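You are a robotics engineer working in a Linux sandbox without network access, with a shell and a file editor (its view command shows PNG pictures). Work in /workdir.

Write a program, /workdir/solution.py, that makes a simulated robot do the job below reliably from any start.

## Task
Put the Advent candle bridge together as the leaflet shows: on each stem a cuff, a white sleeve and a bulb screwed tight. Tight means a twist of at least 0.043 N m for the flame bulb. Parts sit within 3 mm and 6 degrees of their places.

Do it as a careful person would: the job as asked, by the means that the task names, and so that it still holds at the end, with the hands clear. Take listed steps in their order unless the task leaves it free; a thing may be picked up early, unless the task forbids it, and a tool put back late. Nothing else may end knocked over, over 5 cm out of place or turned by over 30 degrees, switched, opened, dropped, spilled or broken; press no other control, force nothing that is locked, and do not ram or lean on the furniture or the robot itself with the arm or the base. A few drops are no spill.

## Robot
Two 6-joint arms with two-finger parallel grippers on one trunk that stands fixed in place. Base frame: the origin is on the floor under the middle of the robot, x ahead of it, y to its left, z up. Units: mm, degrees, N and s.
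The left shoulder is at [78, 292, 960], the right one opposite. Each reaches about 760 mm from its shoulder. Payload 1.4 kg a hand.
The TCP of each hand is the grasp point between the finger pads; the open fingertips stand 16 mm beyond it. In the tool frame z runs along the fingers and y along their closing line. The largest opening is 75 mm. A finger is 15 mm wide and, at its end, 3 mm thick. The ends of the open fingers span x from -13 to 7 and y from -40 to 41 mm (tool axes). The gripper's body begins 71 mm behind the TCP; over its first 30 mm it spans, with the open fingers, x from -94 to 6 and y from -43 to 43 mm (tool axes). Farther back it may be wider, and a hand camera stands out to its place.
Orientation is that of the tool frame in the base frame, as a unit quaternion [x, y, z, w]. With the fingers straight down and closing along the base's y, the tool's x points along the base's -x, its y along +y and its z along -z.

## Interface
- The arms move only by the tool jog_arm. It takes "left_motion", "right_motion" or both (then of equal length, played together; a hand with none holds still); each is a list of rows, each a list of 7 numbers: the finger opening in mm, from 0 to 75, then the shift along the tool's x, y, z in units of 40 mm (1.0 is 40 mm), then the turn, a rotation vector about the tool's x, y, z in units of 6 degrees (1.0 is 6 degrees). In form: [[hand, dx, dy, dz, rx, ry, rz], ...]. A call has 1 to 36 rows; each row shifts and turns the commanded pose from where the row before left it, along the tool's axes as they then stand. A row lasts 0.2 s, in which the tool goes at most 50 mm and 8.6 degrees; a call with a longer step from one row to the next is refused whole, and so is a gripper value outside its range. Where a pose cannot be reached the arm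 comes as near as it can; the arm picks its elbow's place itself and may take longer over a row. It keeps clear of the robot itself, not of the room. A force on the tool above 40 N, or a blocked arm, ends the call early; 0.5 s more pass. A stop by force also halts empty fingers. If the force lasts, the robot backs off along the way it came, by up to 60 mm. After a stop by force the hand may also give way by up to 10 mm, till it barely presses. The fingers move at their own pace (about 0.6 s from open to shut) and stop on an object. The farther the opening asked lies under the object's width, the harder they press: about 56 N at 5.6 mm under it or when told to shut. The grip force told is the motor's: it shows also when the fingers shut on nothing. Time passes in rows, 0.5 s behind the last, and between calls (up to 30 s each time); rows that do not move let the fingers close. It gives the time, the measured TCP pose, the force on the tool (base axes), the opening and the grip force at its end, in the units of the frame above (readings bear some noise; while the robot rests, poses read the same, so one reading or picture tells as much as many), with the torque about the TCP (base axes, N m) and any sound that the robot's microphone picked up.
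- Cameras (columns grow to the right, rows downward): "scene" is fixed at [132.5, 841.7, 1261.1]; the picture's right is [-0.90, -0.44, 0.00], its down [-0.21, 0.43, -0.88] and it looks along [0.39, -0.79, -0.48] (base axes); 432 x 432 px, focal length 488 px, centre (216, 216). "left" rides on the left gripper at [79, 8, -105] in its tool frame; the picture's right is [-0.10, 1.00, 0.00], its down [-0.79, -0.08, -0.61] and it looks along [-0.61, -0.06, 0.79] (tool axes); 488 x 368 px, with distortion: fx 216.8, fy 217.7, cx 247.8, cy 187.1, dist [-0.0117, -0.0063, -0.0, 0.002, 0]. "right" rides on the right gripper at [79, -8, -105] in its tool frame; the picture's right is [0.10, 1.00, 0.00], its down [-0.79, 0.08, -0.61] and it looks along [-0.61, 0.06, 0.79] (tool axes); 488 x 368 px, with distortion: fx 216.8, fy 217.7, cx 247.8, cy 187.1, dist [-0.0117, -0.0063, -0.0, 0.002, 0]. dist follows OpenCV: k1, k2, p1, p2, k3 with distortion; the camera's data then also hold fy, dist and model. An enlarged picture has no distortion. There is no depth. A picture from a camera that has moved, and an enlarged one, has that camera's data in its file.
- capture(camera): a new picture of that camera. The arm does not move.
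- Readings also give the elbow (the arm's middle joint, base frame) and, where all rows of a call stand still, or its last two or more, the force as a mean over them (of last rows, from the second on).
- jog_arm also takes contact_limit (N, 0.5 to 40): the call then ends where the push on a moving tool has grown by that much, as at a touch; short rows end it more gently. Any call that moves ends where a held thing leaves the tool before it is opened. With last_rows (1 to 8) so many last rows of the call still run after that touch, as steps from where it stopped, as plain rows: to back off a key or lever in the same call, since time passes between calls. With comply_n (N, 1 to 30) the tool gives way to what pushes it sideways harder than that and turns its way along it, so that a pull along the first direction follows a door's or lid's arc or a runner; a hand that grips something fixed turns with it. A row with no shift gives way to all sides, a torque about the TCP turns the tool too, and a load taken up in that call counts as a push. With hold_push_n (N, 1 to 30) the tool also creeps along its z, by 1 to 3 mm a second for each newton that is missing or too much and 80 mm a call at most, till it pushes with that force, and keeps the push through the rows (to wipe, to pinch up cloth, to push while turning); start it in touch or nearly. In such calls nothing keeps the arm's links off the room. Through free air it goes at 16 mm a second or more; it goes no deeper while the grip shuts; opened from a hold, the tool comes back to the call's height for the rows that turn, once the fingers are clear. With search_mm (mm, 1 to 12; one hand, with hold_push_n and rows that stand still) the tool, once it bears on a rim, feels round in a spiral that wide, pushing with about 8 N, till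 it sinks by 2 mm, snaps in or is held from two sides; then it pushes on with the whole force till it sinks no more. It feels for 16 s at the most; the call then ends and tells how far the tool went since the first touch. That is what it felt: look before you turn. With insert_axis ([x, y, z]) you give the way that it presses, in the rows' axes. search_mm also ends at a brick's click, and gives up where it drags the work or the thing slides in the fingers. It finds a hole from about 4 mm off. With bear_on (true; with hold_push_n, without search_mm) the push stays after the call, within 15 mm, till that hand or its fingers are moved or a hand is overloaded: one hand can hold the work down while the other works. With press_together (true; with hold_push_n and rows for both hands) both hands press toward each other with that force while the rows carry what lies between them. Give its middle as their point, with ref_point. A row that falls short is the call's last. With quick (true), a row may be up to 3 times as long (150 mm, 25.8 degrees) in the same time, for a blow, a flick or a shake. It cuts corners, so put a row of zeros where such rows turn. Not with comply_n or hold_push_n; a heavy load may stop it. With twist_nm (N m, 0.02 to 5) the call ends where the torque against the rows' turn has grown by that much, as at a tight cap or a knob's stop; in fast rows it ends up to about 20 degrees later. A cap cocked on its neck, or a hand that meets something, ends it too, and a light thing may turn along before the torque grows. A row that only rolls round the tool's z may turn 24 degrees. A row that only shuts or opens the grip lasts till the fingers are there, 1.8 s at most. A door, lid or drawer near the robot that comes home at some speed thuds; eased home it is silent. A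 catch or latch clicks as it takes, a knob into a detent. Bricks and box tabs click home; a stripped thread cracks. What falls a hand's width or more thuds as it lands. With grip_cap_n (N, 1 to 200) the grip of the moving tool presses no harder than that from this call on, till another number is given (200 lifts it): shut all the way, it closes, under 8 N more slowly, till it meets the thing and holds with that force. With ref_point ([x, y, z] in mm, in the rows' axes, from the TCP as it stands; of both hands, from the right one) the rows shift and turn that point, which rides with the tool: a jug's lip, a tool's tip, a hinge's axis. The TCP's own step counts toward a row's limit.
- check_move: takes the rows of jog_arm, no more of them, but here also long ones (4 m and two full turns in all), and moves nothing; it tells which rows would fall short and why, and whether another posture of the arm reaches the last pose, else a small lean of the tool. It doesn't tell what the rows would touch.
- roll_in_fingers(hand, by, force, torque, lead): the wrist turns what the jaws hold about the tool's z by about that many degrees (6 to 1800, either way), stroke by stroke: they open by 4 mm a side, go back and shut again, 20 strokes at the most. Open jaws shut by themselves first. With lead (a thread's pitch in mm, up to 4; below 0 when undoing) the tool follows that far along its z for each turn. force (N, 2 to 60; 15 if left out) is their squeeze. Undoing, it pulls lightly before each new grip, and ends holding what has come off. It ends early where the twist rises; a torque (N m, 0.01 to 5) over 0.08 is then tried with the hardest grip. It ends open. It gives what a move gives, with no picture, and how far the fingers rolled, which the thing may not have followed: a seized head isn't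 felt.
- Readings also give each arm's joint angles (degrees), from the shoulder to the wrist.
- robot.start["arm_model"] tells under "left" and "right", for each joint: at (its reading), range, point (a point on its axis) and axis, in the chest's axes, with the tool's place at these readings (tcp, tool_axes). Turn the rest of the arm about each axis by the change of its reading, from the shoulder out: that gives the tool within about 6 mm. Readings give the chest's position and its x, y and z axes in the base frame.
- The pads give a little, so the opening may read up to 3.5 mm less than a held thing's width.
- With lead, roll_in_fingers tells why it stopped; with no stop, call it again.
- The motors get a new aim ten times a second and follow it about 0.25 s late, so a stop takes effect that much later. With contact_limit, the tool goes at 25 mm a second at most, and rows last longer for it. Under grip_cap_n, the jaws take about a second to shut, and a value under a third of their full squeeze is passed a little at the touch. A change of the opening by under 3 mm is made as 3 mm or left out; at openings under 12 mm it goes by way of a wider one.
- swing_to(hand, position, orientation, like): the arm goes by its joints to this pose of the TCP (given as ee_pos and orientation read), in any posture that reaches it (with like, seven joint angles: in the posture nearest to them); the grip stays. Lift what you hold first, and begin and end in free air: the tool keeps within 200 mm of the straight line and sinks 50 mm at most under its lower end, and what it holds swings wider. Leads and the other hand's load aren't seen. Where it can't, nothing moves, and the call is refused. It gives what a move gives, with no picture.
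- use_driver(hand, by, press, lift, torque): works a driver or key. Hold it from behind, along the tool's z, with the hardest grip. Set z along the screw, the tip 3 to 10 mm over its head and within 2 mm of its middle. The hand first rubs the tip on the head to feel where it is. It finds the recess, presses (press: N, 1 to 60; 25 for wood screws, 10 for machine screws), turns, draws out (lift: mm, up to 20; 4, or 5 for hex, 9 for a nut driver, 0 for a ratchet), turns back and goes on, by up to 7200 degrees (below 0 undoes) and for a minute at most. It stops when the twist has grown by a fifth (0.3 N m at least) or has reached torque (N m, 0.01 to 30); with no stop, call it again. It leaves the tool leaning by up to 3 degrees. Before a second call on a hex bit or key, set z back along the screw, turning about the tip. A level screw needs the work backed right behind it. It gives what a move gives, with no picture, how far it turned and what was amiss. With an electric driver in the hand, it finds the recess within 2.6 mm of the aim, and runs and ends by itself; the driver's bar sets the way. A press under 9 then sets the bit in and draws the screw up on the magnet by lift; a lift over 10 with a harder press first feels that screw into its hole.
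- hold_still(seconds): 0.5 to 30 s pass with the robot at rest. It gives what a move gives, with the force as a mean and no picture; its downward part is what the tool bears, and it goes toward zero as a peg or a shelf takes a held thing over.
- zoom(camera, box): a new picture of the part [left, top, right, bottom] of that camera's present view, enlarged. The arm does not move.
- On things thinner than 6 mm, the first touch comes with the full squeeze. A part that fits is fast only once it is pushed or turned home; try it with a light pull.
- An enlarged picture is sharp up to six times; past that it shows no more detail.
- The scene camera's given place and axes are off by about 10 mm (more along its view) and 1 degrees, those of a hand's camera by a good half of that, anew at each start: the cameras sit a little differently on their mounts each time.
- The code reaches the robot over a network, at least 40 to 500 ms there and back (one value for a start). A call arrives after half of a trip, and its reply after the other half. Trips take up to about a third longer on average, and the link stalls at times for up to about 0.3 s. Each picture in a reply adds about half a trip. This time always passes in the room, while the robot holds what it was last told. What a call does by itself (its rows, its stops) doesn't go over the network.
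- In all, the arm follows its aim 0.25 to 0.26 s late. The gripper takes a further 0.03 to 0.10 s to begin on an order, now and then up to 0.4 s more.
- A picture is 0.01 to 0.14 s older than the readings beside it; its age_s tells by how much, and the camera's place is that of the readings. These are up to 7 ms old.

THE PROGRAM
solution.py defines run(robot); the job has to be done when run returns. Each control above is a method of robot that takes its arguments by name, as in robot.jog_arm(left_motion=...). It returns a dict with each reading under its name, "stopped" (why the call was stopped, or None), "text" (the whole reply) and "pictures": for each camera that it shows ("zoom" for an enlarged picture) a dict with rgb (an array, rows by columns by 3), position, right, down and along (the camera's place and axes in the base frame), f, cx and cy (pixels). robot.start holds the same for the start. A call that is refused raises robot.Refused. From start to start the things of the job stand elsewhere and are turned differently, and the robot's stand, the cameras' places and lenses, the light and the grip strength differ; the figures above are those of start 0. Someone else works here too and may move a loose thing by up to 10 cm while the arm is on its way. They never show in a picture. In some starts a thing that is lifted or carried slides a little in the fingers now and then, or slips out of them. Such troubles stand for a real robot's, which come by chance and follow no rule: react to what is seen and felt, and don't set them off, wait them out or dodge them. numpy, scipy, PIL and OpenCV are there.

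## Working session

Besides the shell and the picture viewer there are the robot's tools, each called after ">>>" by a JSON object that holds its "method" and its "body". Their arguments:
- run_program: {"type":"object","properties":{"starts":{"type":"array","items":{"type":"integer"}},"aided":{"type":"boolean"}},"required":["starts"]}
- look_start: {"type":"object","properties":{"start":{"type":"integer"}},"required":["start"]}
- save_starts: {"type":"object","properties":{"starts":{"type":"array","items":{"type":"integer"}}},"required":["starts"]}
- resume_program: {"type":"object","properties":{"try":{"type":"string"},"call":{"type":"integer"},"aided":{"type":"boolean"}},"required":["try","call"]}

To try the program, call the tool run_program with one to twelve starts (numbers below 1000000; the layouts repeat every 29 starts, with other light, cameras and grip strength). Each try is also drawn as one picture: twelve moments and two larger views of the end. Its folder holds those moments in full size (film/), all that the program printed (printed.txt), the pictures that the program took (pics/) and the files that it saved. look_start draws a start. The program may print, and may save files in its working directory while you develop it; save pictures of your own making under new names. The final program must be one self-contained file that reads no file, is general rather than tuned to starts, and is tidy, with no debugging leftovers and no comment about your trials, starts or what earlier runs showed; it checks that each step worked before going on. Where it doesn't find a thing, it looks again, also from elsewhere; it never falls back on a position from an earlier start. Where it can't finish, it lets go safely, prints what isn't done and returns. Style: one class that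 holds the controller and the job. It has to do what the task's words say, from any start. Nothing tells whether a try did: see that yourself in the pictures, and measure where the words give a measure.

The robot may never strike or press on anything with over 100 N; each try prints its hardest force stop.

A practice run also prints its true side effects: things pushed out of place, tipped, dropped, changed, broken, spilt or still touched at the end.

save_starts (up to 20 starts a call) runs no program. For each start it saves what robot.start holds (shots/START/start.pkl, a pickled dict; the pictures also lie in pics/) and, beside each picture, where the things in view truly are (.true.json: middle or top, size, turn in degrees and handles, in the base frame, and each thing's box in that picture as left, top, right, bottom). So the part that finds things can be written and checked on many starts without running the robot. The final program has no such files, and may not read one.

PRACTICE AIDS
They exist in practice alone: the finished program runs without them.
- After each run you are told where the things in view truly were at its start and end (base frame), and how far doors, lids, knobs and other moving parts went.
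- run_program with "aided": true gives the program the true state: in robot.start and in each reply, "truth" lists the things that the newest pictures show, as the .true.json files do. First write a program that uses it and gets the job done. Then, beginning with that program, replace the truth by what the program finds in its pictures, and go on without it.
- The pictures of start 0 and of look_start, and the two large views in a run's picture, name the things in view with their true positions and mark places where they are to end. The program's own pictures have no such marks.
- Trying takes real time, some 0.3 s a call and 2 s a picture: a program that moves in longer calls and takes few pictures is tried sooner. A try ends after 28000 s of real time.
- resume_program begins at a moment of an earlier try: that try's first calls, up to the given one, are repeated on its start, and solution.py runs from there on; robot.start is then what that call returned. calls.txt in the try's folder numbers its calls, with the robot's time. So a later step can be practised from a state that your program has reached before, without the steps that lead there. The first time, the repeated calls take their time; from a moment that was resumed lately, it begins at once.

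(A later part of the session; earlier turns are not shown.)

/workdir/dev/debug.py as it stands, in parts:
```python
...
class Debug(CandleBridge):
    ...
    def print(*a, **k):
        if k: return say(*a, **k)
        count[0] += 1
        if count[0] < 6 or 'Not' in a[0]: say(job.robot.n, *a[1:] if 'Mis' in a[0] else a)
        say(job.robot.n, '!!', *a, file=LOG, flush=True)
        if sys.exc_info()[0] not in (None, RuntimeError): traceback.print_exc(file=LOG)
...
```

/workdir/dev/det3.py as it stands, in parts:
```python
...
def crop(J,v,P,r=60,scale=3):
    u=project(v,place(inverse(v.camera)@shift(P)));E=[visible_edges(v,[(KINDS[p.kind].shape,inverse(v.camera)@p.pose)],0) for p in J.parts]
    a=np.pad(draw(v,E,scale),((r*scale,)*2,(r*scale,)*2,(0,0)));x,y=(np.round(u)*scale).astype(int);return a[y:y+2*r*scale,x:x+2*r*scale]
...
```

View /workdir/tmp/ends032.png

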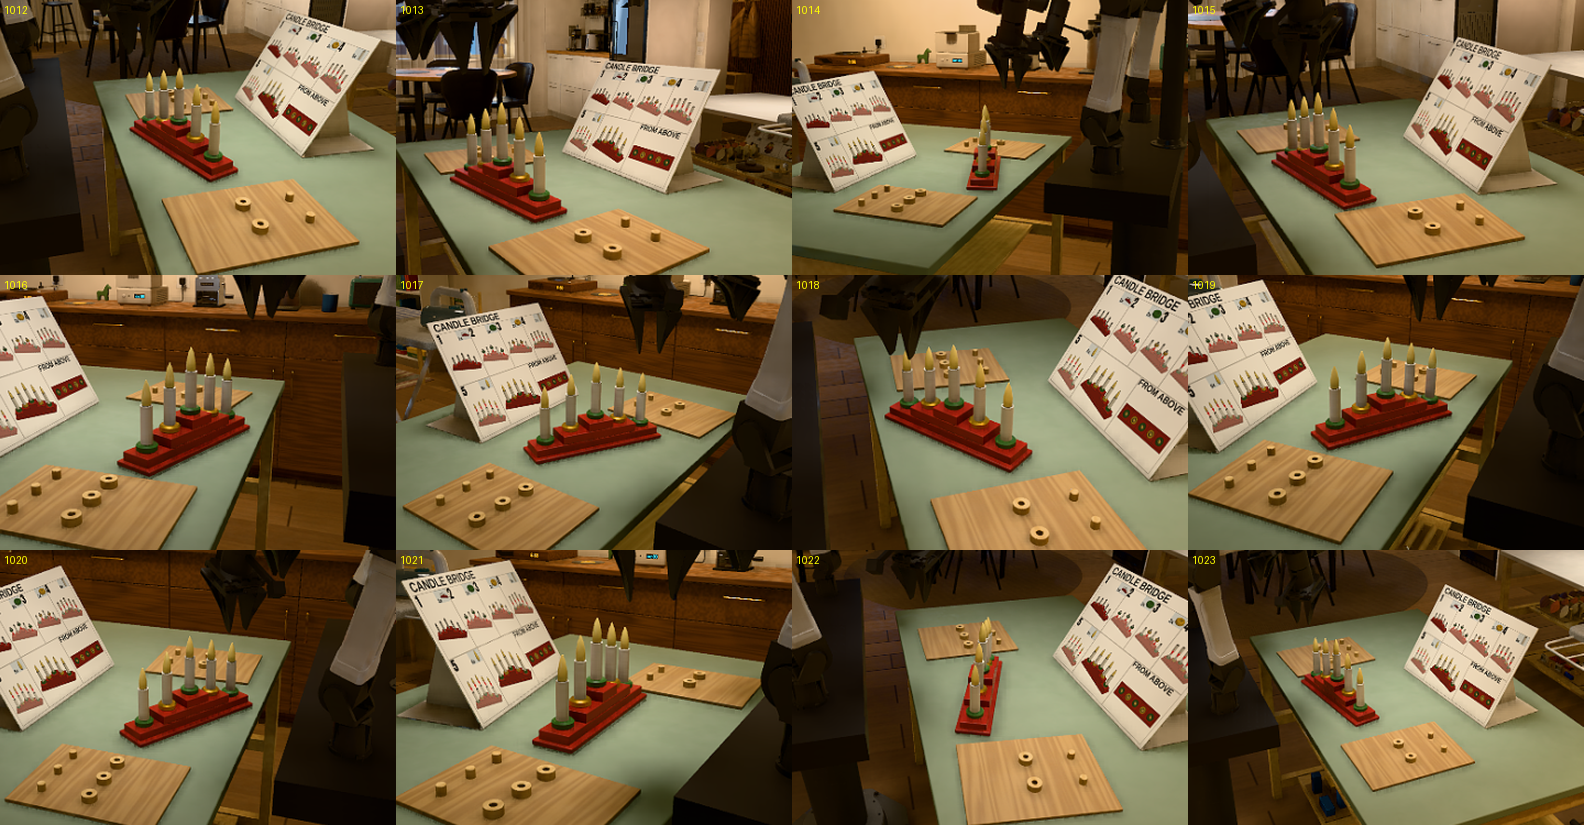

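View /workdir/runs/032_start1021/film.png

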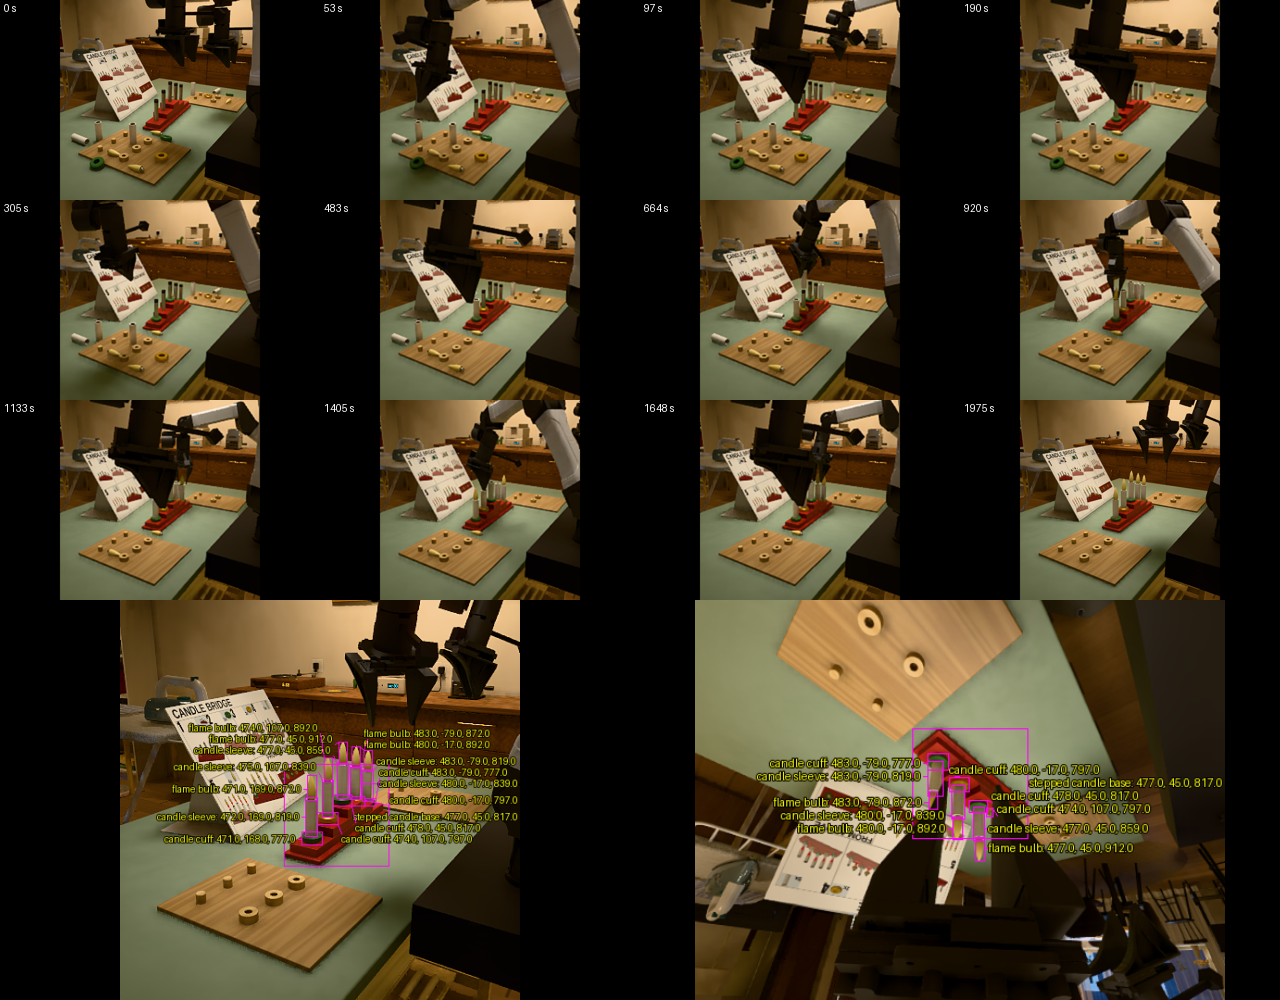

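>>> {"method": "run_program", "body": {"starts": [1024,1025,1026,1027,1028], "aided": false}}

```text
start 1024: the program ran to its end; ended at 1816 s after 892 calls; force stops 0; side effects: none; picture: runs/033_start1024/film.png
truly, at the start (base frame, mm): stepped candle base middle [485.0, -15.0, 817.0], turned -71.0 degrees; candle cuff middle [323.0, 341.0, 753.0], turned 148.0 degrees; candle sleeve middle [431.0, 288.0, 783.0], turned -112.0 degrees; candle cuff middle [457.0, 403.0, 751.0], turned 124.0 degrees; candle sleeve middle [601.0, 418.0, 775.0], turned 113.0 degrees; candle cuff middle [359.0, 260.0, 755.0], turned -180.0 degrees; candle sleeve middle [622.0, 213.0, 783.0], turned -27.0 degrees; candle cuff middle [545.0, -327.0, 755.0], turned -149.0 degrees; candle sleeve middle [536.0, -259.0, 783.0], turned -91.0 degrees; candle cuff middle [561.0, -429.0, 747.0], turned 169.0 degrees; candle sleeve middle [435.0, -405.0, 783.0], turned 23.0 degrees; flame bulb middle [623.0, 341.0, 751.0], turned 50.0 degrees; flame bulb middle [510.0, 215.0, 755.0], turned -151.0 degrees; flame bulb middle [630.0, 315.0, 751.0], turned 75.0 degrees; flame bulb middle [353.0, -315.0, 755.0], turned -133.0 degrees; flame bulb middle [379.0, -370.0, 755.0], turned -33.0 degrees
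truly, at the end (base frame, mm): stepped candle base middle [414.0, -11.0, 817.0], turned -69.0 degrees; candle cuff middle [370.0, 105.0, 777.0], turned -150.0 degrees; candle sleeve middle [370.0, 105.0, 819.0], turned -125.0 degrees; candle cuff middle [392.0, 47.0, 797.0], turned -8.0 degrees; candle sleeve middle [436.0, -69.0, 839.0], turned 49.0 degrees; candle cuff middle [414.0, -11.0, 817.0], turned 126.0 degrees; candle sleeve middle [414.0, -11.0, 859.0], turned -52.0 degrees; candle cuff middle [436.0, -69.0, 797.0], turned -117.0 degrees; candle sleeve middle [392.0, 47.0, 839.0], turned -79.0 degrees; candle cuff middle [457.0, -127.0, 777.0], turned -83.0 degrees; candle sleeve middle [458.0, -127.0, 819.0], turned 65.0 degrees; flame bulb middle [414.0, -11.0, 912.0], turned -96.0 degrees; flame bulb middle [392.0, 47.0, 892.0], turned -113.0 degrees; flame bulb middle [436.0, -69.0, 892.0], turned -42.0 degrees; flame bulb middle [458.0, -127.0, 872.0], turned -151.0 degrees; flame bulb middle [370.0, 105.0, 872.0], turned -96.0 degrees

start 1025: the program ran to its end; ended at 1851 s after 921 calls; force stops 1, the hardest at 40 N; side effects: none; picture: runs/033_start1025/film.png
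truly, at the start (base frame, mm): stepped candle base middle [525.0, -8.0, 817.0], turned 173.0 degrees; candle cuff middle [538.0, 470.0, 752.0], turned 120.0 degrees; candle sleeve middle [411.0, 445.0, 783.0], turned -138.0 degrees; candle cuff middle [608.0, 262.0, 755.0], turned 71.0 degrees; candle sleeve middle [567.0, 355.0, 783.0], turned 152.0 degrees; candle cuff middle [380.0, 277.0, 754.0], turned 119.0 degrees; candle sleeve middle [335.0, 407.0, 751.0], turned 82.0 degrees; candle cuff middle [383.0, -179.0, 755.0], turned 129.0 degrees; candle sleeve middle [512.0, -279.0, 783.0], turned -168.0 degrees; candle cuff middle [500.0, -189.0, 755.0], turned 41.0 degrees; candle sleeve middle [621.0, -204.0, 783.0], turned -32.0 degrees; flame bulb middle [547.0, 294.0, 755.0], turned -156.0 degrees; flame bulb middle [421.0, 386.0, 755.0], turned -117.0 degrees; flame bulb middle [601.0, 421.0, 755.0], turned -50.0 degrees; flame bulb middle [464.0, -309.0, 755.0], turned 38.0 degrees; flame bulb middle [567.0, -344.0, 755.0], turned -24.0 degrees
truly, at the end (base frame, mm): stepped candle base middle [442.0, 47.0, 817.0], turned -108.0 degrees; candle cuff middle [403.0, -71.0, 777.0], turned 20.0 degrees; candle sleeve middle [481.0, 165.0, 819.0], turned -173.0 degrees; candle cuff middle [462.0, 105.0, 797.0], turned 56.0 degrees; candle sleeve middle [423.0, -12.0, 839.0], turned 60.0 degrees; candle cuff middle [481.0, 165.0, 777.0], turned 140.0 degrees; candle sleeve middle [461.0, 106.0, 839.0], turned 3.0 degrees; candle cuff middle [423.0, -12.0, 797.0], turned -138.0 degrees; candle sleeve middle [403.0, -71.0, 819.0], turned -162.0 degrees; candle cuff middle [442.0, 47.0, 817.0], turned 33.0 degrees; candle sleeve middle [441.0, 47.0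, 859.0], turned -28.0 degrees; flame bulb middle [481.0, 165.0, 872.0], turned 177.0 degrees; flame bulb middle [403.0, -71.0, 872.0], turned -142.0 degrees; flame bulb middle [442.0, 47.0, 912.0], turned -147.0 degrees; flame bulb middle [461.0, 106.0, 892.0], turned -154.0 degrees; flame bulb middle [422.0, -12.0, 892.0], turned -155.0 degrees
Mishap: stopped in row 9 (left hand): the force on the tool passed its limit at 40 N (the readings are from after the stop); the commanded pose is now the measured one

start 1026: the program ran to its end; ended at 2118 s after 891 calls; force stops 0; side effects: none; picture: runs/033_start1026/film.png
truly, at the start (base frame, mm): stepped candle base middle [447.0, 125.0, 817.0], turned -38.0 degrees; candle cuff middle [289.0, 529.0, 747.0], turned 19.0 degrees; candle sleeve middle [413.0, 428.0, 783.0], turned 18.0 degrees; candle cuff middle [267.0, 361.0, 751.0], turned -152.0 degrees; candle sleeve middle [482.0, 390.0, 783.0], turned 27.0 degrees; candle cuff middle [330.0, 319.0, 755.0], turned -86.0 degrees; candle sleeve middle [553.0, 400.0, 783.0], turned -67.0 degrees; candle cuff middle [536.0, -266.0, 755.0], turned -91.0 degrees; candle sleeve middle [468.0, -322.0, 783.0], turned -66.0 degrees; candle cuff middle [278.0, -310.0, 755.0], turned 104.0 degrees; candle sleeve middle [572.0, -140.0, 751.0], turned 108.0 degrees; flame bulb middle [381.0, 364.0, 755.0], turned 10.0 degrees; flame bulb middle [566.0, 505.0, 747.0], turned -159.0 degrees; flame bulb middle [351.0, 438.0, 755.0], turned 36.0 degrees; flame bulb middle [367.0, -101.0, 747.0], turned -106.0 degrees; flame bulb middle [541.0, -119.0, 748.0], turned -29.0 degrees
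truly, at the end (base frame, mm): stepped candle base middle [408.0, 84.0, 817.0], turned -69.0 degrees; candle cuff middle [408.0, 83.0, 817.0], turned -91.0 degrees; candle sleeve middle [363.0, 199.0, 819.0], turned -17.0 degrees; candle cuff middle [386.0, 141.0, 797.0], turned 60.0 degrees; candle sleeve middle [386.0, 142.0, 839.0], turned -19.0 degrees; candle cuff middle [364.0, 199.0, 777.0], turned -53.0 degrees; candle sleeve middle [430.0, 25.0, 839.0], turned -109.0 degrees; candle cuff middle [430.0, 26.0, 797.0], turned -64.0 degrees; candle sleeve middle [452.0, -32.0, 819.0], turned 4.0 degrees; candle cuff middle [453.0, -32.0, 777.0], turned 91.0 degrees; candle sleeve middle [408.0, 84.0, 859.0], turned -118.0 degrees; flame bulb middle [386.0, 141.0, 892.0], turned -96.0 degrees; flame bulb middle [430.0, 26.0, 892.0], turned -107.0 degrees; flame bulb middle [453.0, -32.0, 872.0], turned -143.0 degrees; flame bulb middle [364.0, 199.0, 872.0], turned 59.0 degrees; flame bulb middle [408.0, 84.0, 912.0], turned -43.0 degrees

start 1027: the program ran to its end; ended at 2031 s after 930 calls; force stops 0; side effects: none; picture: runs/033_start1027/film.png
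truly, at the start (base frame, mm): stepped candle base middle [485.0, 36.0, 817.0], turned 8.0 degrees; candle cuff middle [452.0, 306.0, 755.0], turned 167.0 degrees; candle sleeve middle [387.0, 502.0, 783.0], turned -94.0 degrees; candle cuff middle [611.0, 439.0, 753.0], turned 23.0 degrees; candle sleeve middle [420.0, 428.0, 783.0], turned -18.0 degrees; candle cuff middle [340.0, 295.0, 755.0], turned -33.0 degrees; candle sleeve middle [505.0, 550.0, 751.0], turned -180.0 degrees; candle cuff middle [437.0, -153.0, 755.0], turned -64.0 degrees; candle sleeve middle [531.0, -146.0, 783.0], turned -151.0 degrees; candle cuff middle [317.0, -171.0, 747.0], turned 78.0 degrees; candle sleeve middle [511.0, -99.0, 783.0], turned -116.0 degrees; flame bulb middle [514.0, 374.0, 755.0], turned 88.0 degrees; flame bulb middle [625.0, 500.0, 748.0], turned 57.0 degrees; flame bulb middle [621.0, 361.0, 751.0], turned -88.0 degrees; flame bulb middle [406.0, -279.0, 755.0], turned 127.0 degrees; flame bulb middle [564.0, -264.0, 755.0], turned 1.0 degrees
truly, at the end (base frame, mm): stepped candle base middle [422.0, 78.0, 817.0], turned 58.0 degrees; candle cuff middle [487.0, 184.0, 777.0], turned 179.0 degrees; candle sleeve middle [357.0, -27.0, 819.0], turned -115.0 degrees; candle cuff middle [390.0, 26.0, 797.0], turned -10.0 degrees; candle sleeve middle [487.0, 184.0, 819.0], turned -21.0 degrees; candle cuff middle [357.0, -27.0, 777.0], turned 173.0 degrees; candle sleeve middle [455.0, 131.0, 839.0], turned 114.0 degrees; candle cuff middle [455.0, 131.0, 797.0], turned -179.0 degrees; candle sleeve middle [422.0, 79.0, 859.0], turned -116.0 degrees; candle cuff middle [423.0, 79.0, 817.0], turned -123.0 degrees; candle sleeve middle [390.0, 26.0, 839.0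], turned -82.0 degrees; flame bulb middle [488.0, 184.0, 872.0], turned 150.0 degrees; flame bulb middle [422.0, 78.0, 912.0], turned 162.0 degrees; flame bulb middle [455.0, 131.0, 892.0], turned 80.0 degrees; flame bulb middle [390.0, 26.0, 892.0], turned -12.0 degrees; flame bulb middle [357.0, -27.0, 872.0], turned -63.0 degrees

start 1028: the program ran to its end; ended at 1811 s after 895 calls; force stops 0; side effects: none; picture: runs/033_start1028/film.png
truly, at the start (base frame, mm): stepped candle base middle [551.0, 21.0, 817.0], turned -89.0 degrees; candle cuff middle [501.0, 359.0, 755.0], turned 101.0 degrees; candle sleeve middle [401.0, 419.0, 783.0], turned -134.0 degrees; candle cuff middle [369.0, 315.0, 755.0], turned 115.0 degrees; candle sleeve middle [357.0, 255.0, 783.0], turned -120.0 degrees; candle cuff middle [446.0, 230.0, 755.0], turned 55.0 degrees; candle sleeve middle [568.0, 277.0, 783.0], turned 64.0 degrees; candle cuff middle [329.0, -223.0, 754.0], turned 16.0 degrees; candle sleeve middle [401.0, -420.0, 783.0], turned 33.0 degrees; candle cuff middle [588.0, -366.0, 755.0], turned -180.0 degrees; candle sleeve middle [497.0, -350.0, 783.0], turned 71.0 degrees; flame bulb middle [491.0, 274.0, 755.0], turned -177.0 degrees; flame bulb middle [606.0, 372.0, 748.0], turned -6.0 degrees; flame bulb middle [325.0, 196.0, 748.0], turned -98.0 degrees; flame bulb middle [385.0, -296.0, 755.0], turned -84.0 degrees; flame bulb middle [530.0, -251.0, 755.0], turned -47.0 degrees
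truly, at the end (base frame, mm): stepped candle base middle [434.0, -22.0, 817.0], turned -89.0 degrees; candle cuff middle [432.0, 102.0, 777.0], turned 35.0 degrees; candle sleeve middle [431.0, 102.0, 819.0], turned -170.0 degrees; candle cuff middle [435.0, -84.0, 797.0], turned -22.0 degrees; candle sleeve middle [433.0, 40.0, 839.0], turned -87.0 degrees; candle cuff middle [436.0, -146.0, 777.0], turned 7.0 degrees; candle sleeve middle [434.0, -21.0, 859.0], turned 70.0 degrees; candle cuff middle [433.0, 40.0, 797.0], turned 180.0 degrees; candle sleeve middle [436.0, -145.0, 819.0], turned 53.0 degrees; candle cuff middle [434.0, -22.0, 817.0], turned 16.0 degrees; candle sleeve middle [435.0, -84.0, 839.0], turned 86.0 degrees; flame bulb middle [432.0, 102.0, 872.0], turned 160.0 degrees; flame bulb middle [433.0, 40.0, 892.0], turned 159.0 degrees; flame bulb middle [434.0, -22.0, 912.0], turned 46.0 degrees; flame bulb middle [436.0, -146.0, 872.0], turned -143.0 degrees; flame bulb middle [435.0, -84.0, 892.0], turned -116.0 degrees
```

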